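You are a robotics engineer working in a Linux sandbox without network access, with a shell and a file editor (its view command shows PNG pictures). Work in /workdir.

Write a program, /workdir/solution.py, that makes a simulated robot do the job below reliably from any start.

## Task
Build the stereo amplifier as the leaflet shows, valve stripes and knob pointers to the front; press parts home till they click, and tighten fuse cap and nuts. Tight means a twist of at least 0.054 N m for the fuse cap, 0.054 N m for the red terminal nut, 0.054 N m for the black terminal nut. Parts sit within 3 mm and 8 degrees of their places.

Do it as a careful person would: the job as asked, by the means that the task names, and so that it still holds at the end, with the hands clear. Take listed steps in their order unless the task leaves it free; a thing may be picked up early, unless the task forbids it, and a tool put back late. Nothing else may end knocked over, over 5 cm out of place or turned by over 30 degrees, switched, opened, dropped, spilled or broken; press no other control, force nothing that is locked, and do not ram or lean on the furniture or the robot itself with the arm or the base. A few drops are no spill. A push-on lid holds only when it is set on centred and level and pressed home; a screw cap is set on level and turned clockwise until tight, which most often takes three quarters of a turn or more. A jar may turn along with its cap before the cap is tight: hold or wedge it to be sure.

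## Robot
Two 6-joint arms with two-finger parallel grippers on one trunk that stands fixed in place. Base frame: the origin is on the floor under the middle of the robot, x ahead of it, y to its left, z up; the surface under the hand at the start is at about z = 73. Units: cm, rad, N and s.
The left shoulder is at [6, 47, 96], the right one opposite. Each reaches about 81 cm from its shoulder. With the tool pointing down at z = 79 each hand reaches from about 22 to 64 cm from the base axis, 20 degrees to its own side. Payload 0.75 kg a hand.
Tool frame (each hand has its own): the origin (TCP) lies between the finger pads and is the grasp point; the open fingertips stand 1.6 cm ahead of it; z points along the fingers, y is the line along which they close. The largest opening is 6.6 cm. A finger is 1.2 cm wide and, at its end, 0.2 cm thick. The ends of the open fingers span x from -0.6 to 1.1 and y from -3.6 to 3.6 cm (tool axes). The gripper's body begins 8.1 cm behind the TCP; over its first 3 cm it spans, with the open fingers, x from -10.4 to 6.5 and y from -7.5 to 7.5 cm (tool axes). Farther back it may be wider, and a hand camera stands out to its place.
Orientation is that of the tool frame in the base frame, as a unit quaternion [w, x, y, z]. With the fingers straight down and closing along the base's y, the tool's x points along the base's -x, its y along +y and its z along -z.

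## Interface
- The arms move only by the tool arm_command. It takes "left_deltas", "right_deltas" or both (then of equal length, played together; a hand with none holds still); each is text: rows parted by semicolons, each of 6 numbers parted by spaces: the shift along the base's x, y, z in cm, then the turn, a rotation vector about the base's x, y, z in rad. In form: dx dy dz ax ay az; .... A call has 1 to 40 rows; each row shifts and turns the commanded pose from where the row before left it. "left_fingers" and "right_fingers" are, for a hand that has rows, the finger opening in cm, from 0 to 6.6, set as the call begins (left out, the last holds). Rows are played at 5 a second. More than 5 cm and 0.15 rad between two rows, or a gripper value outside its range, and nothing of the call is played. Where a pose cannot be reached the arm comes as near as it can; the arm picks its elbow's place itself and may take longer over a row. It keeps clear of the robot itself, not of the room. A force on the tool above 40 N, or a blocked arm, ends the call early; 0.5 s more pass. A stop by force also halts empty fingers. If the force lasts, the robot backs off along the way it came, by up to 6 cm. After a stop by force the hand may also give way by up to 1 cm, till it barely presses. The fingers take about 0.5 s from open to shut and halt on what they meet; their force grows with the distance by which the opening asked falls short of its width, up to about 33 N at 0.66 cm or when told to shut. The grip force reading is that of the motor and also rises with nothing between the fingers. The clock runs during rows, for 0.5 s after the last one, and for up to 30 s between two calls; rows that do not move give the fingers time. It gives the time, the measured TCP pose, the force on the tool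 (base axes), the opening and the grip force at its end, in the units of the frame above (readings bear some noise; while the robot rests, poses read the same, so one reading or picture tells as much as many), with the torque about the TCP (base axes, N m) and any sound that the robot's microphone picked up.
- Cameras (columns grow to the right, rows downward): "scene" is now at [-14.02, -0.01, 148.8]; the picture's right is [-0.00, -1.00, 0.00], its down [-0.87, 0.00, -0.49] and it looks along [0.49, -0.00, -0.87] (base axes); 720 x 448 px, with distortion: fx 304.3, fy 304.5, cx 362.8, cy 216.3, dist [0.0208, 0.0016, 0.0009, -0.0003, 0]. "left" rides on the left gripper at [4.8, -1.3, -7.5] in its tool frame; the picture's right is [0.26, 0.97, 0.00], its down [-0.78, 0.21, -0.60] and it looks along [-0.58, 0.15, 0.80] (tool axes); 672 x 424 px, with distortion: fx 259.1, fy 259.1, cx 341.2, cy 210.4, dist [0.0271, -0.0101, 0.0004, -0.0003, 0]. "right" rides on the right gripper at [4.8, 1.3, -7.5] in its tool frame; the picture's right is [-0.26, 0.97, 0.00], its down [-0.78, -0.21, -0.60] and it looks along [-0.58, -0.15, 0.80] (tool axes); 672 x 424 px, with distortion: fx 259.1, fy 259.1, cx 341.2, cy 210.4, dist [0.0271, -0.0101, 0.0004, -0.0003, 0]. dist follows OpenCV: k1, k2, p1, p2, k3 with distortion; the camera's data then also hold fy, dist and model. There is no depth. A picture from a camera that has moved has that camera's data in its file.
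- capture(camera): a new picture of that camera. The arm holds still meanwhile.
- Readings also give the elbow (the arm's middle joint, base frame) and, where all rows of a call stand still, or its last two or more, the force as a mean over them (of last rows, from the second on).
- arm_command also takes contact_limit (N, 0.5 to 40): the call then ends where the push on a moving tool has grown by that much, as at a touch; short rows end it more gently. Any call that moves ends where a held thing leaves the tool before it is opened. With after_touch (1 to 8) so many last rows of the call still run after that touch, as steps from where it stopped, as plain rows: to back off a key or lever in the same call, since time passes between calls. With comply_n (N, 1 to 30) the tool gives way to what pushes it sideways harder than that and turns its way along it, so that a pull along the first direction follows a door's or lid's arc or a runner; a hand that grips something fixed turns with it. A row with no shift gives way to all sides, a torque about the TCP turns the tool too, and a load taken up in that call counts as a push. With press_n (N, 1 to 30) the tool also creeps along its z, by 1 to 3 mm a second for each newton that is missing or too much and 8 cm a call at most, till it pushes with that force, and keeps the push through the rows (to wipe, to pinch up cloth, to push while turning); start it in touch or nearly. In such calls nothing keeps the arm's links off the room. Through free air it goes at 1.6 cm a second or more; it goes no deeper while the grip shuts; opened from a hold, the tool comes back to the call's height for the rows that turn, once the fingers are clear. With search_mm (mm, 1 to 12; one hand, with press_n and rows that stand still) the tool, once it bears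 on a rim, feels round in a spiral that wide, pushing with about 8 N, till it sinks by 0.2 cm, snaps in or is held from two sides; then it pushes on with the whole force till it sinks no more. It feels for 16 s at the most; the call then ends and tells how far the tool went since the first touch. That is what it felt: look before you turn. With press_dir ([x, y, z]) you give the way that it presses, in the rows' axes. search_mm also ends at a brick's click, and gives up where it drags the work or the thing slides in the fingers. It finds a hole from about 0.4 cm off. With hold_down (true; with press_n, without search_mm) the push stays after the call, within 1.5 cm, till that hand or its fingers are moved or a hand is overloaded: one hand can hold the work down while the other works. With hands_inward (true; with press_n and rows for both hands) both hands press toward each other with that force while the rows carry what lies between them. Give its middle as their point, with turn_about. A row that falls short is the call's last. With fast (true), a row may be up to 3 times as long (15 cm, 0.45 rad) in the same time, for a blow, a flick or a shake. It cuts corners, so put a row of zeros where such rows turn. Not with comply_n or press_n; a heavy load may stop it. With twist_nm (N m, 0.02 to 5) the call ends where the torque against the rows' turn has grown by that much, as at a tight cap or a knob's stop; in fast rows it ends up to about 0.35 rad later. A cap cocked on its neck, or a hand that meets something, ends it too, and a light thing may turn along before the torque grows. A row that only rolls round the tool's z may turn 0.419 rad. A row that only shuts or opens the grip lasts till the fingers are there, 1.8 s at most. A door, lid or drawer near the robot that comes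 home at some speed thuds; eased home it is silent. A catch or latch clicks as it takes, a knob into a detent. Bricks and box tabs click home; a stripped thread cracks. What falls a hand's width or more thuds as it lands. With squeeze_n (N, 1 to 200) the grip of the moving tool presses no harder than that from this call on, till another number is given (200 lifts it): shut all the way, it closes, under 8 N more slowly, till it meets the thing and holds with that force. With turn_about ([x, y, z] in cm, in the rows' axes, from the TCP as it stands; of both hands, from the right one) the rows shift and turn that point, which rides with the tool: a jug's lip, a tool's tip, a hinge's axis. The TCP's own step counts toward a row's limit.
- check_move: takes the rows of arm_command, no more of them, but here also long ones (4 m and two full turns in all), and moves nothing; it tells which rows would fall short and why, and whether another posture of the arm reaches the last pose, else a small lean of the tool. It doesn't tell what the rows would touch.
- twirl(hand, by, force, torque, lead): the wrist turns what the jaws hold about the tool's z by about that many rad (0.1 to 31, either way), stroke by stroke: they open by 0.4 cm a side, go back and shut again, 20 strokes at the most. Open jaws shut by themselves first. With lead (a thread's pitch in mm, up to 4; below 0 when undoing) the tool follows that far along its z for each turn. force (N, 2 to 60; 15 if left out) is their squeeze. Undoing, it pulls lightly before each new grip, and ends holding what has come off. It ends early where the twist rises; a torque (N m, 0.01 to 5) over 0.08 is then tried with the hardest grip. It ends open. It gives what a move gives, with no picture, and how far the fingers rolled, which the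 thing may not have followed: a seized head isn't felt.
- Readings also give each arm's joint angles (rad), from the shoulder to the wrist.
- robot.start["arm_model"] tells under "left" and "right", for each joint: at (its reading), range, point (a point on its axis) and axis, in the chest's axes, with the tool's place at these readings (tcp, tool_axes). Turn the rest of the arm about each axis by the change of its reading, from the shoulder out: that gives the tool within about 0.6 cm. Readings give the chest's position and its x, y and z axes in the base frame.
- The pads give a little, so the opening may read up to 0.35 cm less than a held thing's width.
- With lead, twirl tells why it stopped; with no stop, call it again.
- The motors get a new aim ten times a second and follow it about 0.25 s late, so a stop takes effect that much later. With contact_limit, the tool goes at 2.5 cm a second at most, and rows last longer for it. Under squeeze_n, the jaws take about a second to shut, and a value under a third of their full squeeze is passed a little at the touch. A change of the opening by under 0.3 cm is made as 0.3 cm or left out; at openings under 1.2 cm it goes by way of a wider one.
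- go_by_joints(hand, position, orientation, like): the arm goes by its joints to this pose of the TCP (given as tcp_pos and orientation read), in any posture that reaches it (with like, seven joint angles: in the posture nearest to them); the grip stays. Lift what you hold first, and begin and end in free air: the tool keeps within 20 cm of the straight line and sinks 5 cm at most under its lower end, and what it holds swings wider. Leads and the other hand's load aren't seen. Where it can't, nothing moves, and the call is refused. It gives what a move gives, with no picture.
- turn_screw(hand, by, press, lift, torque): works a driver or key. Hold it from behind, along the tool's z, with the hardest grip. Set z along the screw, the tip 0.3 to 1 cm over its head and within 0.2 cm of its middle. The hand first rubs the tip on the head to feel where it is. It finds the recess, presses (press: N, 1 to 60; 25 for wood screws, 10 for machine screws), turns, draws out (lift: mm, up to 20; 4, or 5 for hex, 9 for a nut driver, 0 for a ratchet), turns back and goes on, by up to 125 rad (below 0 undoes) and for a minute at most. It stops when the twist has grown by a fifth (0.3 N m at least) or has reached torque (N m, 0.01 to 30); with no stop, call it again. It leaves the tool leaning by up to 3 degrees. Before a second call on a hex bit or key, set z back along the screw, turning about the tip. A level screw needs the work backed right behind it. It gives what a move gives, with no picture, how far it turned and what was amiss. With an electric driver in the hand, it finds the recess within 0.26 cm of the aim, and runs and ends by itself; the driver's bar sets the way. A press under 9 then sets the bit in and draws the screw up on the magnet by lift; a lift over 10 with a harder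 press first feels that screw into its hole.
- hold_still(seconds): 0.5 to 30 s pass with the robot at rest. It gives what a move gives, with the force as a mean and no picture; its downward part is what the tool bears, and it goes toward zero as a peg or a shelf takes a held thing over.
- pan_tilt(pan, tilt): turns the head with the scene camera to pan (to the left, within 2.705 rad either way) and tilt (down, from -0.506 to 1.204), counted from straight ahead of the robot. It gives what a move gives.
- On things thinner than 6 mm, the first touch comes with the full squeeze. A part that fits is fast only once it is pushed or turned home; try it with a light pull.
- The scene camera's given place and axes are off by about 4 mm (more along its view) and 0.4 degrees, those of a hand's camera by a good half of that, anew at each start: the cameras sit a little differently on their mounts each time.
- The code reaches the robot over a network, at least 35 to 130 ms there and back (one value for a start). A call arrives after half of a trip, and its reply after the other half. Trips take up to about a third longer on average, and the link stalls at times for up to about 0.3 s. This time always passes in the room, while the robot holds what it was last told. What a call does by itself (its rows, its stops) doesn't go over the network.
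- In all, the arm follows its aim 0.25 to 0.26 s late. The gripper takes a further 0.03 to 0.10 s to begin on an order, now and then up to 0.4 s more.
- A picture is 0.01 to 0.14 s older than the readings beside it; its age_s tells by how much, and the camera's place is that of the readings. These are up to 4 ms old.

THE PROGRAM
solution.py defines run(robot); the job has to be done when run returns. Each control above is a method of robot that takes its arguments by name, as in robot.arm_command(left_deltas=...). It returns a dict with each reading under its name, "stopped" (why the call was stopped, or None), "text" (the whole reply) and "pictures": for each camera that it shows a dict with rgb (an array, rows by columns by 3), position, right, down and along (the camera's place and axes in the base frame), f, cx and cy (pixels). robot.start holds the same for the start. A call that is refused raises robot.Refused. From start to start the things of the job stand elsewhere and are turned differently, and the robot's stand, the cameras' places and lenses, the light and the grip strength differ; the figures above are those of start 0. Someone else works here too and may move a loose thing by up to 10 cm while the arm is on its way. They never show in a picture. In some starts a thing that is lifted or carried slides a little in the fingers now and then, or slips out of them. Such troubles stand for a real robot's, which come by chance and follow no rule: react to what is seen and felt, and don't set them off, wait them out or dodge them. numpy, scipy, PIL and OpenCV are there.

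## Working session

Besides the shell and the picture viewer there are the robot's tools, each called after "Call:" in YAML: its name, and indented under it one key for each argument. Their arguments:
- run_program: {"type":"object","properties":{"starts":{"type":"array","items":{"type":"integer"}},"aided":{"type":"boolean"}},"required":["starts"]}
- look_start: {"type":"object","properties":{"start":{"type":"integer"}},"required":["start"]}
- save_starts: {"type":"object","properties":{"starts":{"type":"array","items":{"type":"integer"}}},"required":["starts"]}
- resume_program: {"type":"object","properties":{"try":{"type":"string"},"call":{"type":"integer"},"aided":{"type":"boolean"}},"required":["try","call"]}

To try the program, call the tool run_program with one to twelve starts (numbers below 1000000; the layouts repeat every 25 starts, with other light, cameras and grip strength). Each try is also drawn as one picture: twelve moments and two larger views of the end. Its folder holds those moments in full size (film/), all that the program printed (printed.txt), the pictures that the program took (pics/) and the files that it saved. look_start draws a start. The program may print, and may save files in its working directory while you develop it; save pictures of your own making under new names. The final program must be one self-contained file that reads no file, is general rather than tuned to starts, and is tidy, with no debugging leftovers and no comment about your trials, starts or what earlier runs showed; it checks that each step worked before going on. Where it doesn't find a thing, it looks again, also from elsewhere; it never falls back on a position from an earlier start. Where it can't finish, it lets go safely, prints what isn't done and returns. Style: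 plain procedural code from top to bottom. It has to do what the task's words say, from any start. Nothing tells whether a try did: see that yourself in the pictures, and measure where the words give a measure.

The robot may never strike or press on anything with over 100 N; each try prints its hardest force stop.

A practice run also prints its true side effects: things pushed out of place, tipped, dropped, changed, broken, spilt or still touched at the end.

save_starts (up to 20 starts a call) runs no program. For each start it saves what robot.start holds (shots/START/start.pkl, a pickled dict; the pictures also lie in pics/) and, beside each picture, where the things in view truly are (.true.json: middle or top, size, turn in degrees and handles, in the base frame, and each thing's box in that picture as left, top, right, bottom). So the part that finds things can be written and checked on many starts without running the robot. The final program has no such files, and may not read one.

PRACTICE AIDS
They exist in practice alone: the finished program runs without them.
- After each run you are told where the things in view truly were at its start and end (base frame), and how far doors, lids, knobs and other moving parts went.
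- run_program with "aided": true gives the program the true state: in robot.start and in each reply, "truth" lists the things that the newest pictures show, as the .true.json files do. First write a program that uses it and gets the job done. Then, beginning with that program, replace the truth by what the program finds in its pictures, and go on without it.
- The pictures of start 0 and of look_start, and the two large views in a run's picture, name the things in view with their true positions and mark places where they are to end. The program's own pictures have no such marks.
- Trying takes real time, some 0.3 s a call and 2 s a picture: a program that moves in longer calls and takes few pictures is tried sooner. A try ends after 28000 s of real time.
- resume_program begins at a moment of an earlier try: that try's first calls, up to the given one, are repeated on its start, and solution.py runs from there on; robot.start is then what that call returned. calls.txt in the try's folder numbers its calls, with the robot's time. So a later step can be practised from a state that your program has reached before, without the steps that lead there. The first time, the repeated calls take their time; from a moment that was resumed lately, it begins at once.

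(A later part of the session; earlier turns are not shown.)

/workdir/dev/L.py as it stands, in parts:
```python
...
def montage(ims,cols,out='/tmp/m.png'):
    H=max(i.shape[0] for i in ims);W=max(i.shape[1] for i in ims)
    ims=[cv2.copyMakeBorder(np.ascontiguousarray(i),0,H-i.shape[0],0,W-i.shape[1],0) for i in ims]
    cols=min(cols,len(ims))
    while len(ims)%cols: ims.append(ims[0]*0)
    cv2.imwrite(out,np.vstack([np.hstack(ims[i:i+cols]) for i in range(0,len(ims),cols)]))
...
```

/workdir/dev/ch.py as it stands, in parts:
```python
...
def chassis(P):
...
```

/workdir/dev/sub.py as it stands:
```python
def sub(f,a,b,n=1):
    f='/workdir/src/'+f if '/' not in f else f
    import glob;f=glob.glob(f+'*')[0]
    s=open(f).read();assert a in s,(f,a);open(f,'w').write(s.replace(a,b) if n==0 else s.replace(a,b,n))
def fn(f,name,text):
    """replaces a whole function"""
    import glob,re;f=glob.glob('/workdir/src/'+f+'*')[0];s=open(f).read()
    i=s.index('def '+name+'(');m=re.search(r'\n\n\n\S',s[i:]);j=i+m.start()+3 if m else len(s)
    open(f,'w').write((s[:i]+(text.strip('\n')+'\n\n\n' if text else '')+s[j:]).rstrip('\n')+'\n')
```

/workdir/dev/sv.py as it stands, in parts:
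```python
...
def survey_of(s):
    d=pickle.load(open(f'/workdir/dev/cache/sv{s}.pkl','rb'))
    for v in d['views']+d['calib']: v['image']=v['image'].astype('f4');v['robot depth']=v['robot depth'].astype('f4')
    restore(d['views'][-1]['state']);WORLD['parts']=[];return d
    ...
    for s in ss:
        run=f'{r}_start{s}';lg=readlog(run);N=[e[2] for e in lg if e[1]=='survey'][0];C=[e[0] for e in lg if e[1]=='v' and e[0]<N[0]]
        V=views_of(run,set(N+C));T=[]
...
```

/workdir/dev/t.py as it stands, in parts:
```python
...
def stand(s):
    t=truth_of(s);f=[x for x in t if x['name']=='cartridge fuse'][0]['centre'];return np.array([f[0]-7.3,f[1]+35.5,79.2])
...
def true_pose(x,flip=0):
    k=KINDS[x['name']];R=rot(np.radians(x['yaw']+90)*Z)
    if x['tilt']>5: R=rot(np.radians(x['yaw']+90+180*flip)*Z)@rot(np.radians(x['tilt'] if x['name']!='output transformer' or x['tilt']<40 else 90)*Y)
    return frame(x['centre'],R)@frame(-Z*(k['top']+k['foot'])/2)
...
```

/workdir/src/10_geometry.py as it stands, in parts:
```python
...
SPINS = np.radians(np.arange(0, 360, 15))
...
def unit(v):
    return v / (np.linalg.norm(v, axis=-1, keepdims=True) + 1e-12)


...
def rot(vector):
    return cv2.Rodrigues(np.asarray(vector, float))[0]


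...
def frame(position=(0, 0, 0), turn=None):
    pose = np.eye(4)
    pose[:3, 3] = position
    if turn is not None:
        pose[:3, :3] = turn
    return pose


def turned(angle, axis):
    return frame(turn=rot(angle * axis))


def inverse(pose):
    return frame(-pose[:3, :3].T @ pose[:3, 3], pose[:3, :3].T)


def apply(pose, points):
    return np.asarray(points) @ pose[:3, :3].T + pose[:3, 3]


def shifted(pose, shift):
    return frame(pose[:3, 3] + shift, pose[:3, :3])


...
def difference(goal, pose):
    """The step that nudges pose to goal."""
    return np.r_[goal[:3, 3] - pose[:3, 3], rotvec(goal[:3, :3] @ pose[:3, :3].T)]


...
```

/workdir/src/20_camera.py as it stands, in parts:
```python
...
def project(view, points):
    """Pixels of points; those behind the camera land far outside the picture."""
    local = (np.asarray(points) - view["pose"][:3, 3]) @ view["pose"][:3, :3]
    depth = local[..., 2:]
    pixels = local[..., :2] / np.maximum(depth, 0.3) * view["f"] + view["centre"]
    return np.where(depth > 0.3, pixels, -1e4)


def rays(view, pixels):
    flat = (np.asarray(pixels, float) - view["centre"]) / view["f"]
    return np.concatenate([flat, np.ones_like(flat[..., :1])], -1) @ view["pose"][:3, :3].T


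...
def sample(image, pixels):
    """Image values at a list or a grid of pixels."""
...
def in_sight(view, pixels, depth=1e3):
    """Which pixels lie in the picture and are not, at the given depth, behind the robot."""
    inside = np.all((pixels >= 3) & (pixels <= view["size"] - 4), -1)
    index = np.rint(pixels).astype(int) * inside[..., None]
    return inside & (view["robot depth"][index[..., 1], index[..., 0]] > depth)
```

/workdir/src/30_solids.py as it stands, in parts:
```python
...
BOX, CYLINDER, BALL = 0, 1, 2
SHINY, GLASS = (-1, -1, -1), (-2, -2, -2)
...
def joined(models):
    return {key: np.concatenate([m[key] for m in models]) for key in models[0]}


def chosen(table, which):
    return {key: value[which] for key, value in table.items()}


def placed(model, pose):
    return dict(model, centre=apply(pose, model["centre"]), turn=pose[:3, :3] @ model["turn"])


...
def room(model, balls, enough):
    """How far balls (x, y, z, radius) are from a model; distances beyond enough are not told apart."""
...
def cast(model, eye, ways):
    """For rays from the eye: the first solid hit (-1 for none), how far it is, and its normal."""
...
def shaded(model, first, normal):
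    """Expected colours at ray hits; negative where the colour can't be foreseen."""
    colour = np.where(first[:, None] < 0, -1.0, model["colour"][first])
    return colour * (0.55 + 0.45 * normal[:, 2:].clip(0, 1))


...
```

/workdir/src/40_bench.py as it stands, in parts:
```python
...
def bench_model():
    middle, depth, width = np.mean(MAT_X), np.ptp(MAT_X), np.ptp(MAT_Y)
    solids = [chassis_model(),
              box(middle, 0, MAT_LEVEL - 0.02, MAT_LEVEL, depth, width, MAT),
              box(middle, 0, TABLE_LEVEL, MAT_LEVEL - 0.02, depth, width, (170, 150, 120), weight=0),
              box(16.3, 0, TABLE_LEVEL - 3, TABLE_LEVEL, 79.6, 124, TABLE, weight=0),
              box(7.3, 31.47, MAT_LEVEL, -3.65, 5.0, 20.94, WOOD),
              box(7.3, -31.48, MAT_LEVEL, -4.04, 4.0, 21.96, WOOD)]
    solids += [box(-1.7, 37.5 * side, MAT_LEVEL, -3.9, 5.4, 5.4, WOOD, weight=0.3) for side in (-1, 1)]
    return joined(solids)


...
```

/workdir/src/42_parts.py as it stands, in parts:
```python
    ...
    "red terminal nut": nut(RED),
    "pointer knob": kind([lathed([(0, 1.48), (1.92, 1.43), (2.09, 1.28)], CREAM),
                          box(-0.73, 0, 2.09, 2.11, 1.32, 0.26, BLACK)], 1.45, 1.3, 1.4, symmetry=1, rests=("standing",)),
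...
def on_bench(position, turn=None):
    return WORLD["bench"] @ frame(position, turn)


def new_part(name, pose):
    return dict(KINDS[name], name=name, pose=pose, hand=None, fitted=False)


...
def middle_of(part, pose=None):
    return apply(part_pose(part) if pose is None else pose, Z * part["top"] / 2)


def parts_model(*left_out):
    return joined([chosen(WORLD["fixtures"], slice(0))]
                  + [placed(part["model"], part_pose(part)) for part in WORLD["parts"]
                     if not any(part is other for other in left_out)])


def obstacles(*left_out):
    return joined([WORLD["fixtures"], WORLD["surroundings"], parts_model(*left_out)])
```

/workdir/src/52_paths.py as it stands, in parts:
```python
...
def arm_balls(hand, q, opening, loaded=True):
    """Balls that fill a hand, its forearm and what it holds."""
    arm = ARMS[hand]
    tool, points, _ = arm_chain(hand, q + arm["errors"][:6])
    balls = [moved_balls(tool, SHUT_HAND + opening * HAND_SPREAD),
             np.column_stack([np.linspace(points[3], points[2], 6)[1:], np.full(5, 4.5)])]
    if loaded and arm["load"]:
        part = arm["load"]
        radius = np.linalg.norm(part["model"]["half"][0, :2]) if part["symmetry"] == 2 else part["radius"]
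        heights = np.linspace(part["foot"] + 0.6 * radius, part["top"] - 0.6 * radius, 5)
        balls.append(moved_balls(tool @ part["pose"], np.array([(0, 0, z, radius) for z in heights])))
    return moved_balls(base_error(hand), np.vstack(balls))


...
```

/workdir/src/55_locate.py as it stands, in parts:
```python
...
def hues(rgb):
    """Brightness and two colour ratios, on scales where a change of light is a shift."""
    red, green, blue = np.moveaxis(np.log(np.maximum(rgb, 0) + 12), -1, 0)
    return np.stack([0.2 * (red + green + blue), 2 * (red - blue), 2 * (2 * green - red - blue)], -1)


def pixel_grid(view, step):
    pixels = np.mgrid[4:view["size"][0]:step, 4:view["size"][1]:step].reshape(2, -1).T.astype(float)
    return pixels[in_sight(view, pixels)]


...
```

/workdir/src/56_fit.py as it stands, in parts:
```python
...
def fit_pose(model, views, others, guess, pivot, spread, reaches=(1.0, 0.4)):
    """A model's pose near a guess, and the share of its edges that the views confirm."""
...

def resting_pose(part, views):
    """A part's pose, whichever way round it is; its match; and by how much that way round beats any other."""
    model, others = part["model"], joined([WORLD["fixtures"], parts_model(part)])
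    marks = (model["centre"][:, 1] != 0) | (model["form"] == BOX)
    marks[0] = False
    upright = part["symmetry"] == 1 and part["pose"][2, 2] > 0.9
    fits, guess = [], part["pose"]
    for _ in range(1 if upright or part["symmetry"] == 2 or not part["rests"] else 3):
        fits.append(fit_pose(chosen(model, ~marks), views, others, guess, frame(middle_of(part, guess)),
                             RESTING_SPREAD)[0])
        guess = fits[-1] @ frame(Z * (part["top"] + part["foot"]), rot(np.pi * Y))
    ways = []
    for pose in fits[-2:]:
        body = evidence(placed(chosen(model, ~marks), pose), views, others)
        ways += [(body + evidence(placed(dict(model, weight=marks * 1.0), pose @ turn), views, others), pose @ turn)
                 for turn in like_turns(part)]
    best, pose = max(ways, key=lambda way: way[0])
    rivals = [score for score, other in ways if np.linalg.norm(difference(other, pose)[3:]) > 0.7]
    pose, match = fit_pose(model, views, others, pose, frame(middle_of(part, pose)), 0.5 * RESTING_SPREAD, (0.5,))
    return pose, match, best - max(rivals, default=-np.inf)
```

View /tmp/m.png

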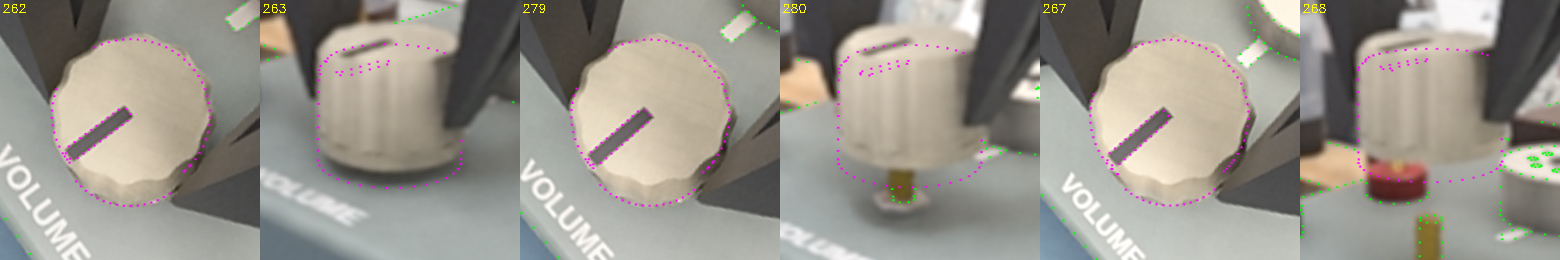

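```bash
cd /workdir/dev && sed -i "s/N=\[e\[2\] for e in lg if e\[1\]=='survey'\]\[0\]/N=([e[2] for e in lg if e[1]=='survey']+[[e[0] for e in lg if e[1]=='v'][12:26]])[0]/" sv.py && rm /tmp/m.png && python3 sv.py && python3 - <<'E'
from sv import *
ims=[]
for s in (0,7,13,15):
    d=survey_of(s);g=np.moveaxis(np.mgrid[22:-25:-.14,55:-55:-.14,-4.4:0:10][...,0],0,-1);P=apply(WORLD['bench'],g);S=[]
    for v in d['views']:
        px=project(v,P);c=sample(v['image'],px);w=unit(v['pose'][:3,3]-P)[...,2];c[~in_sight(v,px)|(w<.55)]=np.nan;S.append(c)
    import warnings;warnings.simplefilter('ignore')
    ims.append(np.nan_to_num(np.nanmedian(S,0))[...,::-1].astype('u1'));n=np.isfinite(np.array(S)[...,0]).sum(0);ims.append(cv2.applyColorMap((n*36).clip(0,255).astype('u1'),2))
montage(ims[::2]+ims[1:4:2],2)
E
```

```text
0 14 18 | 4 14 17 | 5 14 17 | 12 14 17 | 19 14 17 | 1 14 17 | 2 14 17 | 3 14 17 | 6 14 17 | 7 14 17 | 8 14 17 | 9 14 17 | 10 14 17 | 11 14 17 | 13 14 18 | 14 14 18 | 15 14 17 | 16 14 17 | 17 14 17 | 18 14 17 | 
```

View /tmp/m.png

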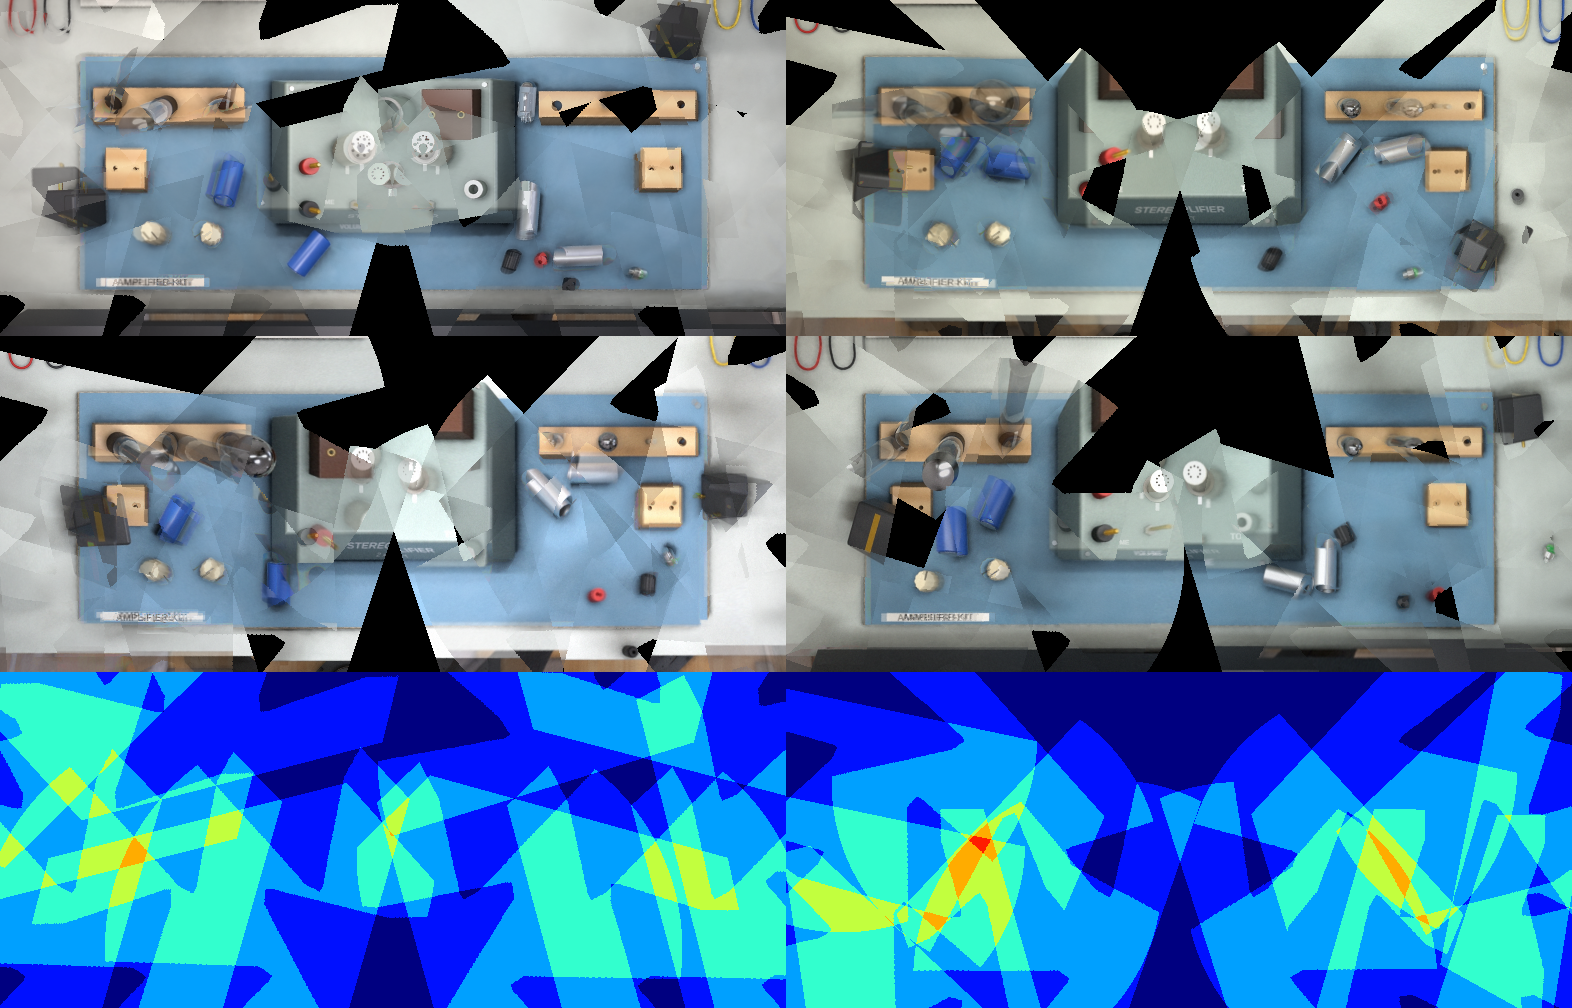

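```bash
cd /workdir/dev && python3 - <<'E'
from sv import *
S={};t0=time.time()
for s in range(0,20,2):
    d=survey_of(s);off=WORLD['bench'][:3,3]-stand(s)
    parts=[new_part(x['name'],WORLD['bench']@shifted(true_pose(x),-stand(s))) for x in d['truth']]
    for v in d['views']:
        px=pixel_grid(v,4);eye=v['pose'][:3,3];w=unit(rays(v,px));F=WORLD['fixtures'];first,depth,normal=cast(F,eye,w)
        ok=(depth<35)&(cast(WORLD['surroundings'],eye,w)[1]>depth);exp=shaded(F,first,normal);c=sample(cv2.GaussianBlur(v['image'],(0,0),1),px)
        up=ok&(normal[:,2]>.9);gain=np.median(c[up]/exp[up],0);H=hues(c/gain);fg=np.zeros(len(px),bool)
        for p in parts:
            m=placed(p['model'],p['pose']);fg|=cast(dict(m,half=m['half']+.4),eye,w)[1]<depth
            hit=(cast(dict(m,half=m['half']*(.85 if p['name'][:8] not in ('fuse cap','output t','pilot la') else .6)),eye,w)[1]<depth)&ok;S.setdefault(p['name'],[]).append(H[hit])
        for nm in ('MAT','TABLE','WOOD','PANEL'):
            for side in (0,1):
                k=ok&~fg&np.all(F['colour'][first]==globals()[nm],1)&((normal[:,2]<.5)==side);S.setdefault(nm+' side'*side,[]).append(H[k]-hues(exp[k]))
print(time.time()-t0)
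for k,v in S.items(): v=np.vstack(v);len(v) and print('%-20s'%k,len(v),*[np.percentile(v[:,j],(1,10,50,90,99)).round(2) for j in range(3)])
for nm in 'MAT TABLE WOOD PANEL BLUE CREAM RED BLACK IRON GREEN'.split(): print(nm,hues(np.array(globals()[nm],float)).round(2),end=' ')
E
```

```text
12.003277778625488
output valve         10563 [2.28 2.49 2.89 3.09 3.38] [-0.54 -0.27 -0.03  0.35  0.69] [-0.13 -0.08  0.03  0.11  0.19]
rectifier valve      5127 [2.35 2.59 2.88 3.09 3.33] [-0.81 -0.39 -0.07  0.61  1.21] [-0.25 -0.09  0.03  0.16  0.23]
small driver valve   2686 [2.44 2.7  2.9  3.08 3.23] [-0.47 -0.24 -0.02  0.29  0.56] [-0.14 -0.09  0.01  0.09  0.14]
valve shield         9884 [2.39 2.89 3.17 3.35 3.42] [-1.   -0.61 -0.22 -0.03  0.33] [-0.18 -0.09 -0.02  0.07  0.17]
smoothing capacitor  7814 [2.36 2.55 2.85 3.13 3.37] [-2.49 -2.28 -1.9  -0.83 -0.03] [-0.5  -0.42 -0.29 -0.07  0.12]
output transformer   9241 [2.26 2.4  2.61 2.87 2.95] [-0.48 -0.26 -0.09 -0.01  1.77] [-0.16 -0.11 -0.05  0.03  1.02]
pointer knob         4800 [2.73 2.9  3.21 3.31 3.36] [-0.39 -0.21  0.08  0.31  0.41] [-0.05  0.03  0.16  0.25  0.35]
red terminal nut     708 [1.98 2.41 2.77 3.04 3.27] [-0.97  0.71  1.34  2.13  2.73] [-2.65 -2.17 -1.66 -1.1   0.15]
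black terminal nut   669 [1.88 2.28 2.57 3.02 3.05] [-0.71 -0.32 -0.08  0.05  0.09] [-0.18 -0.11 -0.04  0.07  0.15]
fuse cap             609 [1.88 2.33 2.6  2.77 2.98] [-0.88 -0.57 -0.22 -0.07  0.01] [-0.14 -0.1  -0.05  0.06  0.18]
pilot lamp jewel     81 [2.49 2.68 2.9  3.2  3.3 ] [-1.11 -1.01 -0.29 -0.17 -0.09] [-0.06 -0.03  0.09  2.73  3.21]
cartridge fuse       158 [2.74 2.86 3.   3.22 3.33] [-0.14  0.08  0.5   0.88  1.08] [-0.17 -0.01  0.1   0.16  0.24]
MAT                  365789 [-0.35 -0.13  0.02  0.08  0.15] [-0.06  0.01  0.11  0.26  0.89] [-0.17 -0.06 -0.    0.04  0.08]
MAT side             38 [0.04 0.13 0.29 0.33 0.4 ] [0.22 0.28 0.47 0.59 0.81] [-0.15 -0.12 -0.07 -0.01  0.71]
TABLE                369307 [-0.38 -0.14 -0.01  0.07  0.14] [-0.31 -0.16 -0.04  0.02  0.22] [-0.15 -0.06 -0.01  0.03  0.08]
WOOD                 44403 [-0.45 -0.13  0.    0.08  0.12] [-0.9  -0.54 -0.3  -0.1   0.03] [-0.13 -0.05  0.03  0.12  0.27]
WOOD side            8081 [-0.38 -0.24 -0.09  0.24  0.4 ] [-1.4  -0.9  -0.45 -0.21 -0.09] [-0.19 -0.11 -0.03  0.06  0.16]
PANEL                57054 [-0.23 -0.03  0.08  0.14  0.21] [-0.36 -0.25 -0.18 -0.1  -0.02] [-0.22 -0.13 -0.08 -0.04  0.01]
PANEL side           26991 [-0.43 -0.2  -0.04  0.13  0.33] [-0.97 -0.75 -0.47 -0.28 -0.15] [-0.21 -0.13 -0.06 -0.01  0.04]
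MAT [ 3.02 -0.99  0.19] TABLE [3.2  0.03 0.09] WOOD [3.16 1.04 0.13] PANEL [ 3.08 -0.06  0.29] BLUE [ 2.77 -2.1  -0.52] CREAM [3.26 0.44 0.2 ] RED [ 2.81  2.03 -2.03] BLACK [ 2.59 -0.11 -0.11] IRON [ 2.76 -0.14 -0.14] GREEN [ 2.65 -0.51  4.04] 
```

```bash
cd /workdir/dev && sed -n '/^SHINY\|^GLASS\|^BOX/p' ../src/30_solids.py; sed -n '/^def solid(/,/^def box/p;/^def room/,/^def cast/p' ../src/30_solids.py; python3 - <<'E'
from sub import *
sub('42_','(0, 1.48), (1.92, 1.43), (2.09, 1.28)','(0, 1.43), (1.92, 1.37), (2.09, 1.23)')
E
cat > ../src/58_find.py <<'E'
# ---------------------------------------------------------------------------
# Finding the loose parts: by their colours first, and then by their edges.
# ---------------------------------------------------------------------------

# The colours that parts are found by, and the middle and spread of the hues that each shows.
TINTS = np.array([[SHINY, (3.1, -0.25, 0), (0.25, 0.25, 0.08)], [BLACK, (2.45, -0.12, -0.04), (0.2, 0.2, 0.08)],
                  [BLUE, (2.75, -2.0, -0.3), (0.25, 0.35, 0.15)], [CREAM, (3.2, 0.15, 0.17), (0.15, 0.2, 0.09)],
                  [RED, (2.75, 1.5, -1.7), (0.25, 0.6, 0.5)], [GREEN, (2.7, -0.7, 2.3), (0.3, 0.5, 0.8)]])
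CELL = 3


def tint_map(view):
    """A coarse map of a view: how far off known things are, and how much better each tint fits than they do."""
    pixels = np.mgrid[:view["size"][0]:CELL, :view["size"][1]:CELL].T.astype(float)
    model, shape = joined([WORLD["fixtures"], WORLD["surroundings"]]), pixels.shape[:2]
    first, depth, normal = cast(model, view["pose"][:3, 3], unit(rays(view, pixels.reshape(-1, 2))))
    expected = shaded(model, first, normal).reshape(*shape, 3)
    depth = depth.reshape(shape) * in_sight(view, pixels)
    seen = sample(cv2.GaussianBlur(view["image"], (0, 0), 1), pixels)
    level = (depth > 0) & (normal[:, 2].reshape(shape) > 0.9) & (expected[..., 0] > 0)
    seen = hues(seen / (np.median(seen[level] / expected[level], 0) if level.any() else 1))
    plain = hues(expected)
    roughness = (ndimage.morphological_gradient(seen[..., 0], 3)
                 - 5 * ndimage.morphological_gradient(plain, (5, 5, 1)).sum(-1))
    gap = seen - plain
    gap[..., 0] = np.abs(gap[..., 0] - gap[..., 0].clip(-0.2, 0.1)) + (roughness - 0.05).clip(0)
    odd = np.linalg.norm(gap / (np.abs(plain) * (0, 0.12, 0.25) + (0.1, 0.15, 0.06)), axis=-1).clip(0, 3)
    odd[expected[..., 0] < 0] = 1.5
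    gains = odd[..., None] - np.linalg.norm((seen[..., None, :] - TINTS[:, 1]) / TINTS[:, 2], axis=-1)
    return dict(view, pixels=pixels, depth=depth, gains=(gains / 1.5).clip(-1, 1))


def strike_off(maps, model):
    """Takes what a model covers out of the maps."""
    model = dict(model, half=model["half"] + 0.15)
    for view in maps:
        depth = cast(model, view["pose"][:3, 3], unit(rays(view, view["pixels"].reshape(-1, 2))))[1]
        depth = depth.reshape(view["depth"].shape)
        covered = depth < view["depth"]
        view["depth"][covered], view["gains"][covered] = depth[covered], view["gains"][covered].clip(-1, 0)


def sighted(view, points):
    """How well a map shows each point, and its row and column there."""
    pixels = project(view, points)
    column, row = np.moveaxis((pixels / CELL + 0.5).astype(int) * in_sight(view, pixels)[..., None], -1, 0)
    distance = np.linalg.norm(points - view["pose"][:3, 3], axis=-1)
    return (distance < view["depth"][row, column]) * (2 - distance / 22).clip(0, 1), row, column


def likeness(maps, points, tints):
    """For each point, how much the maps look like its tint there."""
    total, weights = 0, 0.5
    for view in maps:
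        weight, row, column = sighted(view, points)
        total, weights = total + weight * view["gains"][row, column, tints], weights + weight
    return total / weights


def ground_grid(step):
    """Points on the table, the mat, the racks and the chassis."""
    points = np.moveaxis(np.mgrid[-23:21:step, -56:56.1:step, TABLE_LEVEL:0:10][..., 0], 0, -1)
    points = apply(WORLD["bench"], points)
    slabs = chosen(WORLD["fixtures"], (WORLD["fixtures"]["form"] == BOX) & (WORLD["fixtures"]["half"][:, 0] > 1))
    for centre, turn, half in zip(slabs["centre"], slabs["turn"], slabs["half"]):
        over = np.all(np.abs((points - centre) @ turn)[..., :2] < half[:2], -1)
        points[over, 2] = np.maximum(points[over, 2], centre[2] + half[2])
    return points


def body_points(part):
    """Points that fill a part, and the tint of each."""
    model, side = part["model"], np.linspace(-0.8, 0.8, 3) * part["radius"]
    points = np.array(list(itertools.product(side, side, np.linspace(0.15, part["top"] - 0.15, 5))))
    if part["symmetry"] != 2:
        points = points[points[:, 0] * points[:, 1] == 0]
    thick = np.nonzero(model["half"].min(1) > 0.05)[0]
    balls = np.column_stack([points, np.zeros(len(points))])
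    gaps = np.array([room(chosen(model, [k]), balls, 1) for k in thick])
    colours = model["colour"][thick[gaps.argmin(0)]]
    tints = np.argmin(np.linalg.norm(colours[:, None] - TINTS[:, 0], axis=2), 1)
    return points[gaps.min(0) < 0.05], tints[gaps.min(0) < 0.05]


def resting_turns(part):
    """The ways in which a part may rest, as poses over a point of a level surface."""
    middle = part["top"] / 2
    ways = [(0, middle - part["foot"]), (np.pi, middle), (np.pi / 2, part["radius"])]
    ways += [(0.4, 1.3 * middle)] * (part["symmetry"] == 2) + [(1.0, part["radius"])] * (part["foot"] < -0.4 * part["top"])
    return np.array([frame(height * Z, rot(yaw * Z) @ rot(tilt * Y)) @ frame(-middle * Z) for tilt, height in ways
                     for yaw in (SPINS if np.sin(tilt) > 0.1 or part["symmetry"] == 2 else [0])])


def confirmed(part, maps, pose):
    """A part's pose as fitted to the views that show it best, and the share of its edges that they have."""
    points = apply(pose, body_points(part)[0])
    views = sorted(maps, key=lambda view: -sighted(view, points)[0].sum())[:4]
    return fit_pose(chosen(part["model"], ~marks_of(part)), views, joined([WORLD["fixtures"], parts_model()]),
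                    pose, frame(middle_of(part, pose)), RESTING_SPREAD)


def likeliest_pose(part, maps, ground):
    """Where a part that is not in a rack most likely rests, or None."""
    points, tints = body_points(part)
    middles = ground + min(part["radius"], 1.4) * Z
    hope = np.mean([ndimage.uniform_filter(likeness(maps, middles, tint), 1 + 2 * int(1.4 * part["radius"]))
                    for tint in set(tints)], 0)
    turns, model, found = resting_turns(part), obstacles(), [(0.6, None)]
    for _ in range(4):
        spot = ground.reshape(-1, 3)[np.argmax(hope)]
        hope[np.linalg.norm(ground - spot, axis=2) < 1 + part["top"] / 2] = -1
        near = sorted(maps, key=lambda view: -sighted(view, spot + points)[0].sum())[:6]
        starts = shifted(turns, spot)
        for step in (0.16 * part["top"] + 0.2, 0.05 * part["top"] + 0.1):
            shifts = np.mgrid[-2:3, -2:3, 0:1].reshape(3, -1).T * step
            poses = np.concatenate([shifted(starts, shift) for shift in shifts])
            filled = points @ np.swapaxes(poses[:, :3, :3], 1, 2) + poses[:, None, :3, 3]
            scores = likeness(near, filled, tints).mean(1)
            starts = poses[np.argsort(-scores)[:12]]
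        rival = [pose for pose in starts if abs(pose[:3, 2] @ starts[0, :3, 2]) < 0.95][:1]
        for guess in [starts[0]] + rival if scores.max() > 0 else []:
            pose, match = confirmed(part, maps, guess)
            balls = np.column_stack([apply(pose, points), np.zeros(len(points))])
            score = match + 0.7 * likeness(near, balls[:, :3], tints).mean() - 2 * np.mean(room(model, balls, 1) < -0.2)
            log("candidate", part, pose, match, score)
            found.append((score, pose))
    return max(found, key=lambda one: one[0])[1]


def find_parts(maps):
    """Finds all the parts that are not yet fitted anew."""
    WORLD["parts"] = [part for part in WORLD["parts"] if part["fitted"]]
    strike_off(maps, parts_model())
    ground = ground_grid(0.5)
    by_size = sorted(STEPS, key=lambda step: -KINDS[step[0]]["radius"] * KINDS[step[0]]["top"])
    for name, hole in RACK_HOLES + [(name, None) for name, _ in by_size]:
        if sum(part["name"] == name for part in WORLD["parts"]) == sum(step[0] == name for step in STEPS):
            continue
        part = new_part(name, None)
        if hole:
            pose, match = confirmed(part, maps, on_bench(hole))
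            log("candidate", part, pose, match, 0)
            if match > 0.4 and np.linalg.norm(difference(pose, on_bench(hole))[:5]) < 0.6:
                part["pose"] = pose
        else:
            part["pose"] = likeliest_pose(part, maps, ground)
        if part["pose"] is not None:
            WORLD["parts"].append(part)
            strike_off(maps, placed(part["model"], part["pose"]))
E
grep -A4 "^def shifted" ../src/10_geometry.py; python3 - <<'E'
from sub import *
sub('56_','''    marks = (model["centre"][:, 1] != 0) | (model["form"] == BOX)
    marks[0] = False
''','''    marks = marks_of(part)
''')
sub('56_','def resting_pose(','''def marks_of(part):
    """Which of a part's solids tell how it is turned about its axis."""
    model = part["model"]
    return ((model["centre"][:, 1] != 0) | (model["form"] == BOX)) & (np.arange(len(model["form"])) > 0)


def resting_pose(''')
E
cat > fd.py <<'E'
"""the finder on the cached surveys"""
import os;os.environ['OMP_NUM_THREADS']='1';os.environ['OPENBLAS_NUM_THREADS']='1'
import L
from sv import *
C=[]
L.log=lambda tag,*a:C.append(a)
def short(n): return {'output valve':'outv','rectifier valve':'rect','small driver valve':'smallv','red terminal nut':'red','black terminal nut':'black'}.get(n,n.split()[-1][:5])
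for s in map(int,sys.argv[1:]):
    d=survey_of(s);t=time.time();C.clear();maps=[tint_map(v) for v in d['views']+d['calib'] if v['match']>.45];find_parts(maps);o=[];used=[]
    for p in WORLD['parts']:
        c=apply(inverse(WORLD['bench'])@p['pose'],Z*(p['top']+p['foot'])/2);T=[x for x in d['truth'] if x['name']==p['name']]
        x=min(T,key=lambda x:np.linalg.norm(x['local']-c)) if T else None;e=np.linalg.norm(x['local']-c) if x else -1;used.append(id(x))
        me=[a for a in C if a[1] is p['pose']][0];riv=max([a[3] for a in C if a[0] is p and all(np.linalg.norm(middle_of(p,a[1])-middle_of(q))>2.5 for q in WORLD['parts'] if q['name']==p['name'])],default=0)
        tilt=np.degrees(np.arccos(abs(p['pose'][2,2])));dt=abs(tilt-min(x['tilt'],180-x['tilt'])) if x else 0
        if p['symmetry']==2: dt=abs(np.degrees(np.arccos(np.abs(p['pose'][2,:3]).max()))-min(x['tilt']%90,90-x['tilt']%90))
        if e>.7 or dt>20 or me[2]<.45 or (me[3] and me[3]-max(riv,.6)<.2) or e<0: o.append('%s e%.1f dt%.0f m%.2f s%.2f/%.2f'%(short(p['name']),e,dt,me[2],me[3],riv)+(' @%.0f,%.0f t%.0f'%(*c[:2],tilt) if e<0 or e>2 else ''))
    o+=['MISSED %s %s'%(short(x['name']),x['local'].round()) for x in d['truth'] if id(x) not in used]
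    print(s,'%.0fs'%(time.time()-t),len(WORLD['parts']),'racks',' '.join('%.0f'%(a[2]*100) for a in C[:7]),' | '.join(o),flush=True)
E
python3 fd.py 0 1 2 3 & python3 fd.py 7 9 13 15; wait
```

```text
BOX, CYLINDER, BALL = 0, 1, 2
SHINY, GLASS = (-1, -1, -1), (-2, -2, -2)
def solid(form, centre, half, colour, fillet=0.0, weight=1.0, taper=0.0):
    """A model of one solid; weight says how far its edges are to be trusted in pictures."""
    return {"form": np.array([form]), "centre": np.array([centre], float), "turn": np.eye(3)[None],
            "half": np.array([half], float), "colour": np.array([colour], float),
            "fillet": np.array([fillet], float), "weight": np.array([weight], float),
            "taper": np.array([taper], float)}


def box(x, y, low, high, depth, width, colour, **more):
def room(model, balls, enough):
    """How far balls (x, y, z, radius) are from a model; distances beyond enough are not told apart."""
    points, radius = balls[..., :3].reshape(-1, 3), balls[..., 3].ravel()
    low, high = points.T - radius - enough, points.T + radius + enough
    spread = np.einsum("nij,nj->ni", np.abs(model["turn"]), widest(model))
    start, end = model["centre"] - spread, model["centre"] + spread
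    least = np.full(len(points), float(enough))
    for i in np.nonzero(np.all((end > low.min(1, initial=1e4)) & (start < high.max(1, initial=-1e4)), 1)
                        & (model["half"][:, 2] > 0.08))[0]:
        near = np.nonzero((low[2] < end[i, 2]) & (low[1] < end[i, 1]) & (high[1] > start[i, 1])
                          & (low[0] < end[i, 0]) & (high[0] > start[i, 0]))[0]
        local, half = (points[near] - model["centre"][i]) @ model["turn"][i], model["half"][i]
        beyond = np.abs(local) - half
        if model["form"][i] == CYLINDER:
            girth = half[0] * (1 + model["taper"][i] * (local[:, 2] / half[2]).clip(-1, 1))
            beyond = np.column_stack([np.hypot(*local.T[:2]) - girth, beyond[:, 2]])
        elif model["form"][i] == BALL:
            beyond = np.linalg.norm(local, axis=1, keepdims=True) - half[0]
        distance = np.linalg.norm(beyond.clip(0), axis=1) + beyond.max(1).clip(None, 0)
        least[near] = np.minimum(least[near], distance - radius[near])
    return least.reshape(balls.shape[:-1])


def cast(model, eye, ways):
def shifted(pose, shift):
    return frame(pose[:3, 3] + shift, pose[:3, :3])


def nudged(pose, step):Traceback (most recent call last):
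  File "/workdir/dev/fd.py", line 9, in <module>
    d=survey_of(s);t=time.time();C.clear();maps=[tint_map(v) for v in d['views']+d['calib'] if v['match']>.45];find_parts(maps);o=[];used=[]
                                                                                                               ~~~~~~~~~~^^^^^^
  File "/workdir/src/58_find.py", line 146, in find_parts
    part["pose"] = likeliest_pose(part, maps, ground)
                   ~~~~~~~~~~~~~~^^^^^^^^^^^^^^^^^^^^
  File "/workdir/src/58_find.py", line 108, in likeliest_pose
    turns, model, found = resting_turns(part), obstacles(), [(0.6, None)]
                          ~~~~~~~~~~~~~^^^^^^
  File "/workdir/src/58_find.py", line 89, in resting_turns
    ways += [(0.4, 1.3 * middle)] * (part["symmetry"] == 2) + [(1.0, part["radius"])] * (part["foot"] < -0.4 * part["top"])
                                                              ~~~~~~~~~~~~~~~~~~~~~~~~^~~~~~~~~~~~~~~~~~~~~~~~~~~~~~~~~~~~~
TypeError: can't multiply sequence by non-int of type 'numpy.bool'
Traceback (most recent call last):
  File "/workdir/dev/fd.py", line 9, in <module>
    d=survey_of(s);t=time.time();C.clear();maps=[tint_map(v) for v in d['views']+d['calib'] if v['match']>.45];find_parts(maps);o=[];used=[]
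                                                                                                               ~~~~~~~~~~^^^^^^
  File "/workdir/src/58_find.py", line 146, in find_parts
    part["pose"] = likeliest_pose(part, maps, ground)
                   ~~~~~~~~~~~~~~^^^^^^^^^^^^^^^^^^^^
  File "/workdir/src/58_find.py", line 108, in likeliest_pose
    turns, model, found = resting_turns(part), obstacles(), [(0.6, None)]
                          ~~~~~~~~~~~~~^^^^^^
  File "/workdir/src/58_find.py", line 89, in resting_turns
    ways += [(0.4, 1.3 * middle)] * (part["symmetry"] == 2) + [(1.0, part["radius"])] * (part["foot"] < -0.4 * part["top"])
                                                              ~~~~~~~~~~~~~~~~~~~~~~~~^~~~~~~~~~~~~~~~~~~~~~~~~~~~~~~~~~~~~
TypeError: can't multiply sequence by non-int of type 'numpy.bool'
```

```bash
cd /workdir/dev && python3 - <<'E'
from sub import *
fn('10_','shifted','''def shifted(pose, shift):
    return frame(shift) @ pose
''')
sub('30_','def room(','''def height_span(model):
    """The heights of a model's lowest and highest points."""
    along = np.abs(model["turn"][:, 2]) * model["half"]
    reach = np.where(model["form"] == BOX, along.sum(1), np.hypot(*along.T[:2]) + along[:, 2])
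    return np.min(model["centre"][:, 2] - reach), np.max(model["centre"][:, 2] + reach)


def room(''')
fn('58_','resting_turns','''def resting_turns(part):
    """The ways in which a part may rest, as poses over a point of a level surface."""
    poses = []
    for tilt in (0, np.pi, np.pi / 2, 0.4)[:4 if part["symmetry"] == 2 else 3]:
        pose = turned(tilt, Y) @ frame(-part["top"] / 2 * Z)
        pose = shifted(pose, -height_span(placed(part["model"], pose))[0] * Z)
        poses += [turned(yaw, Z) @ pose for yaw in (SPINS if np.sin(tilt) > 0.1 or part["symmetry"] == 2 else [0])]
    return np.array(poses)
''')
from sv import *
for s in range(20):
    for x in survey_of(s)['truth']:
        if 'jewel' in x['name'] or x['local'][0]>11 or 5<x['tilt']<85 or 95<x['tilt']: print(s,x['name'][-9:],x['local'].round(1),x['tilt'],end=' | ')
E
python3 fd.py 0 1 2 3 & python3 fd.py 7 9 13 15; wait
```

```text
0 ansformer [ 17.5 -39.9  -3.2] 77 | 0 amp jewel [-16.2 -33.9  -4.3] 90 | 1 ansformer [-5.3 45.2 -2.8] 101 | 1 ansformer [  3.  -44.6  -2.7] 100 | 2 minal nut [ 17.  -37.8  -5.4] 0 | 3 ansformer [ 14.8 -47.   -3.6] 90 | 4 ansformer [-1.9 44.5 -2.6] 110 | 4 ansformer [ 16.  -40.7  -2.9] 95 | 4 minal nut [-14.4 -48.1  -5.4] 180 | 5 ansformer [ -6.3 -46.7  -3.1] 84 | 8 ansformer [15.8 36.9 -2.9] 93 | 8 ansformer [-21.2 -21.9  -3. ] 101 | 9 minal nut [ 11.3 -46.7  -5.4] 0 | 10 minal nut [ 18.8 -37.3  -5.4] 90 | 11 ansformer [ -3.9 -46.3  -3. ] 99 | 11 minal nut [-13.3 -47.3  -5.4] 180 | 12 ansformer [  5.5 -47.6  -3.2] 78 | 13 ansformer [-3.3 42.2 -2.3] 23 | 13 ansformer [ -0.  -45.9  -3. ] 103 | 13 minal nut [-22.3 -33.8  -5.4] 180 | 13 amp jewel [ -8.9 -38.6  -4.3] 90 | 14 ansformer [15.9 36.1 -2.9] 88 | 14 ansformer [  1.9 -42.1  -2.3] 23 | 14 amp jewel [-14.7 -29.7  -4.3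] 90 | 15 ansformer [-3.6 42.1 -2.3] 23 | 16 ansformer [-7.1 44.9 -2.7] 97 | 7 14s 17 racks 57 60 61 67 62 69 20 trans e0.7 dt0 m0.73 s1.14/0.51 | capac e0.0 dt0 m0.37 s0.76/0.38 | capac e0.0 dt2 m0.35 s0.79/0.00 | knob e0.1 dt5 m0.45 s0.95/0.09 | knob e0.3 dt89 m0.25 s0.77/0.18 | black e0.2 dt89 m0.50 s0.85/0.41 | jewel e-1.0 dt0 m0.58 s0.72/0.57 @-18,32 t88 | MISSED red [ -6. -28.  -4.]
0 16s 17 racks 71 69 69 19 65 70 15 trans e0.8 dt0 m0.74 s1.20/0.00 | trans e0.7 dt0 m0.78 s1.25/0.00 | knob e0.3 dt88 m0.31 s0.79/0.43 | black e0.2 dt86 m0.50 s0.68/0.29 | jewel e68.2 dt0 m0.44 s0.73/0.68 @-17,34 t90 | MISSED red [-14. -21.  -4.]
1 13s 17 racks 71 68 68 66 63 64 23 trans e0.7 dt1 m0.75 s1.21/0.00 | black e0.2 dt89 m0.45 s0.72/0.21 | jewel e-1.0 dt0 m0.40 s0.70/0.45 @-18,30 t87 | MISSED red [ -9. -28.  -4.]
9 16s 17 racks 73 67 67 22 65 64 25 trans e0.7 dt1 m0.72 s1.16/0.00 | trans e0.7 dt0 m0.78 s1.11/0.70 | knob e0.1 dt89 m0.31 s0.69/0.36 | black e0.2 dt89 m0.40 s0.81/0.47 | jewel e-1.0 dt0 m0.42 s0.72/0.59 @-17,32 t89 | MISSED red [-13. -14.  -4.]
2 15s 17 racks 63 58 58 64 68 66 18 trans e0.7 dt0 m0.81 s1.28/0.00 | trans e0.7 dt1 m0.69 s1.23/0.00 | capac e0.0 dt0 m0.42 s0.87/0.53 | capac e0.1 dt1 m0.27 s0.65/0.00 | knob e0.5 dt89 m0.24 s0.68/0.41 | cap e0.0 dt1 m0.44 s0.61/0.61 | black e0.2 dt89 m0.44 s0.83/0.49 | jewel e-1.0 dt0 m0.46 s0.75/0.16 @-17,31 t88 | MISSED red [-11. -27.  -4.]
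13 15s 17 racks 75 66 66 65 58 52 20 knob e0.3 dt83 m0.29 s0.75/0.56 | black e0.2 dt89 m0.50 s0.88/0.36 | jewel e0.2 dt1 m0.56 s0.82/0.68 | MISSED red [-14. -28.  -4.]
3 14s 16 racks 71 60 67 61 55 65 21 jewel e-1.0 dt0 m0.47 s0.67/0.62 @-17,36 t88 | MISSED red [ -8. -32.  -4.] | MISSED black [ -7. -44.  -4.]
15 15s 17 racks 68 69 67 56 55 56 17 trans e1.5 dt0 m0.57 s0.65/0.30 | knob e0.5 dt89 m0.32 s0.81/0.04 | black e0.1 dt86 m0.34 s0.63/0.26 | jewel e-1.0 dt0 m0.48 s0.74/0.71 @-17,36 t85 | MISSED red [-14. -36.  -4.]
```

```bash
cd /workdir/dev && python3 - <<'E'
from sub import *
fn('58_','body_points','''def body_points(part):
    """Points that fill a part, and the tint of each."""
    model, side = part["model"], np.linspace(-0.75, 0.75, 3) * part["radius"]
    points = np.array(list(itertools.product(side, side, np.linspace(0.15, part["top"] - 0.15, 5), [0])))
    if part["symmetry"] != 2:
        points = points[points[:, 0] * points[:, 1] == 0]
    inside = np.array([room(chosen(model, [k]), points, 1) < 0.05 for k in range(len(model["form"]))])
    tints = np.argmin(np.linalg.norm(model["colour"][inside.argmax(0), None] - TINTS[:, 0], axis=2), 1)
    return points[inside.any(0), :3], tints[inside.any(0)]
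''')
fn('58_','resting_turns','''def best_by_colour(part, maps, spot, tilt):
    """Of the poses in which a part rests near a spot with a given tilt, the score and pose of the best."""
    points, tints = body_points(part)
    pose = turned(tilt, Y) @ frame(-part["top"] / 2 * Z)
    spot = spot - height_span(placed(part["model"], pose))[0] * Z
    poses = np.array([frame(spot, rot(yaw * Z)) @ pose
                      for yaw in (SPINS if np.sin(tilt) > 0.1 or part["symmetry"] == 2 else [0])])
    for step in (0.16 * part["top"] + 0.2, 0.05 * part["top"] + 0.1):
        poses = np.concatenate([shifted(poses, (x * step, y * step, 0)) for x in range(-2, 3) for y in range(-2, 3)])
        scores = likeness(maps, points @ np.swapaxes(poses[:, :3, :3], 1, 2) + poses[:, None, :3, 3], tints)
        scores = np.mean([scores[:, tints == tint].mean(1) for tint in set(tints)], 0)
        poses = poses[np.argsort(-scores)[:8]]
    return scores.max(), poses[0]
''')
fn('58_','likeliest_pose','''def likeliest_pose(part, maps, ground):
    """Where a part that is not in a rack most likely rests, or None."""
    points, tints = body_points(part)
    hope = likeness(maps, ground + min(part["radius"], 1.4) * Z, tints.max())
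    hope = ndimage.uniform_filter(hope, 1 + 2 * int(1.4 * part["radius"] * np.mean(tints == tints.max())))
    model, found = obstacles(), [(0.6, None)]
    for _ in range(4):
        spot = ground.reshape(-1, 3)[np.argmax(hope)]
        if hope.max() < -0.2:
            break
        hope[np.linalg.norm(ground - spot, axis=2) < 1 + part["top"] / 2] = -1
        near = sorted(maps, key=lambda view: -sighted(view, spot + points)[0].sum())[:6]
        guesses = [best_by_colour(part, near, spot, tilt)
                   for tilt in ((0.4, np.pi / 2) if part["symmetry"] == 2 else (0, np.pi / 2, np.pi))]
        for colour, guess in guesses:
            if colour > max(0, max(score for score, _ in guesses) - 0.25):
                pose, match = confirmed(part, maps, guess)
                sunk = room(model, np.column_stack([apply(pose, points), np.zeros(len(points))]), 1) < -0.2
                found.append((match + 0.7 * colour - 2 * sunk.mean(), pose))
                log("candidate", part, pose, match, found[-1][0])
    return max(found, key=lambda one: one[0])[1]
''')
sub('40_','''              box(7.3, 31.47,''','''              box(-17.45, 34, MAT_LEVEL, MAT_LEVEL + 0.01, 1.1, 16, WHITE, weight=0),
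              box(7.3, 31.47,''')
E
sed -i 's/if e>.7 or dt>20 or me\[2\]<.45/if e>.9 or dt>20 or me[2]<.35/' fd.py; python3 fd.py 0 1 2 3 4 5 6 8 10 11 & python3 fd.py 7 9 13 15 12 14 16 17 18 19; wait
```

```text
7 16s 18 racks 57 60 61 67 62 69 20 trans e1.0 dt1 m0.72 s1.14/0.66 | capac e1.4 dt1 m0.13 s0.62/0.00 | jewel e-1.0 dt0 m0.45 s0.61/-1.25 @-16,-32 t88
0 18s 18 racks 71 69 69 19 65 70 15 
1 15s 18 racks 71 68 67 66 63 64 23 jewel e-1.0 dt0 m0.60 s0.82/0.15 @-19,-42 t88
9 19s 18 racks 73 67 67 22 65 64 25 trans e1.0 dt2 m0.70 s1.12/0.00 | jewel e-1.0 dt0 m0.65 s0.91/0.31 @17,-39 t90
2 17s 17 racks 65 58 58 64 68 66 18 trans e1.0 dt0 m0.81 s1.30/0.00 | capac e0.1 dt2 m0.22 s0.62/0.00 | cap e38.9 dt81 m0.29 s0.67/0.63 @17,-38 t8 | jewel e-1.0 dt0 m0.64 s0.91/-0.24 @2,-49 t89 | MISSED black [ 17. -38.  -5.]
13 16s 18 racks 75 66 66 65 58 52 20 
15 16s 18 racks 68 69 67 56 55 56 17 trans e1.0 dt18 m0.64 s0.71/0.46 | jewel e-1.0 dt0 m0.57 s0.85/-0.18 @-9,-52 t89
3 16s 17 racks 71 60 67 61 55 65 21 trans e1.0 dt2 m0.84 s1.10/0.00 | trans e1.0 dt1 m0.70 s1.06/-0.71
4 14s 18 racks 73 72 70 72 64 70 26 jewel e-1.0 dt0 m0.69 s0.99/-0.78 @-1,-46 t87
12 14s 18 racks 74 71 71 73 68 68 21 trans e1.1 dt1 m0.84 s1.18/0.00 | knob e0.7 dt89 m0.64 s0.99/0.42 | jewel e-1.0 dt0 m0.73 s1.04/0.22 @-12,-43 t90
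14 13s 17 racks 75 71 70 60 58 63 23 trans e1.0 dt12 m0.42 s0.72/0.00 | capac e0.1 dt0 m0.39 s0.78/0.00 | MISSED shiel [-14.  -7.  -4.]
5 16s 18 racks 67 50 58 63 64 70 21 capac e0.0 dt0 m0.71 s0.72/0.00 | jewel e-1.0 dt0 m0.58 s0.81/-0.22 @6,-49 t90
16 16s 17 racks 71 60 66 66 63 65 22 trans e1.4 dt7 m0.48 s0.72/0.32 | jewel e-1.0 dt0 m0.71 s0.97/-0.47 @16,-38 t87 | MISSED black [-13. -42.  -4.]
6 15s 16 racks 71 69 69 62 59 61 18 trans e0.8 dt2 m0.60 s0.77/0.00 | jewel e-1.0 dt0 m0.58 s0.69/-0.51 @5,-44 t90 | MISSED capac [-12.   9.  -4.] | MISSED red [-14. -12.  -4.]
17 15s 18 racks 62 67 64 66 66 66 18 jewel e-1.0 dt0 m0.72 s0.78/-0.28 @4,-49 t88
8 17s 18 racks 64 63 70 59 60 61 18 jewel e-1.0 dt0 m0.67 s0.99/-0.61 @-7,-46 t89
18 16s 18 racks 69 67 70 66 62 70 18 jewel e-1.0 dt0 m0.66 s0.85/-0.93 @8,-46 t88
10 15s 18 racks 57 58 61 59 60 65 18 trans e1.5 dt0 m0.55 s0.80/0.54 | black e0.1 dt88 m0.48 s0.94/0.45 | jewel e-1.0 dt0 m0.70 s1.01/0.09 @4,-46 t90
19 16s 18 racks 68 65 65 77 60 71 17 trans e1.0 dt12 m0.74 s1.26/0.00 | jewel e-1.0 dt0 m0.68 s0.93/-0.57 @4,-43 t90
11 14s 17 racks 72 68 67 67 59 65 21 trans e0.9 dt4 m0.53 s1.03/0.00 | trans e1.1 dt6 m0.68 s0.81/0.00
```

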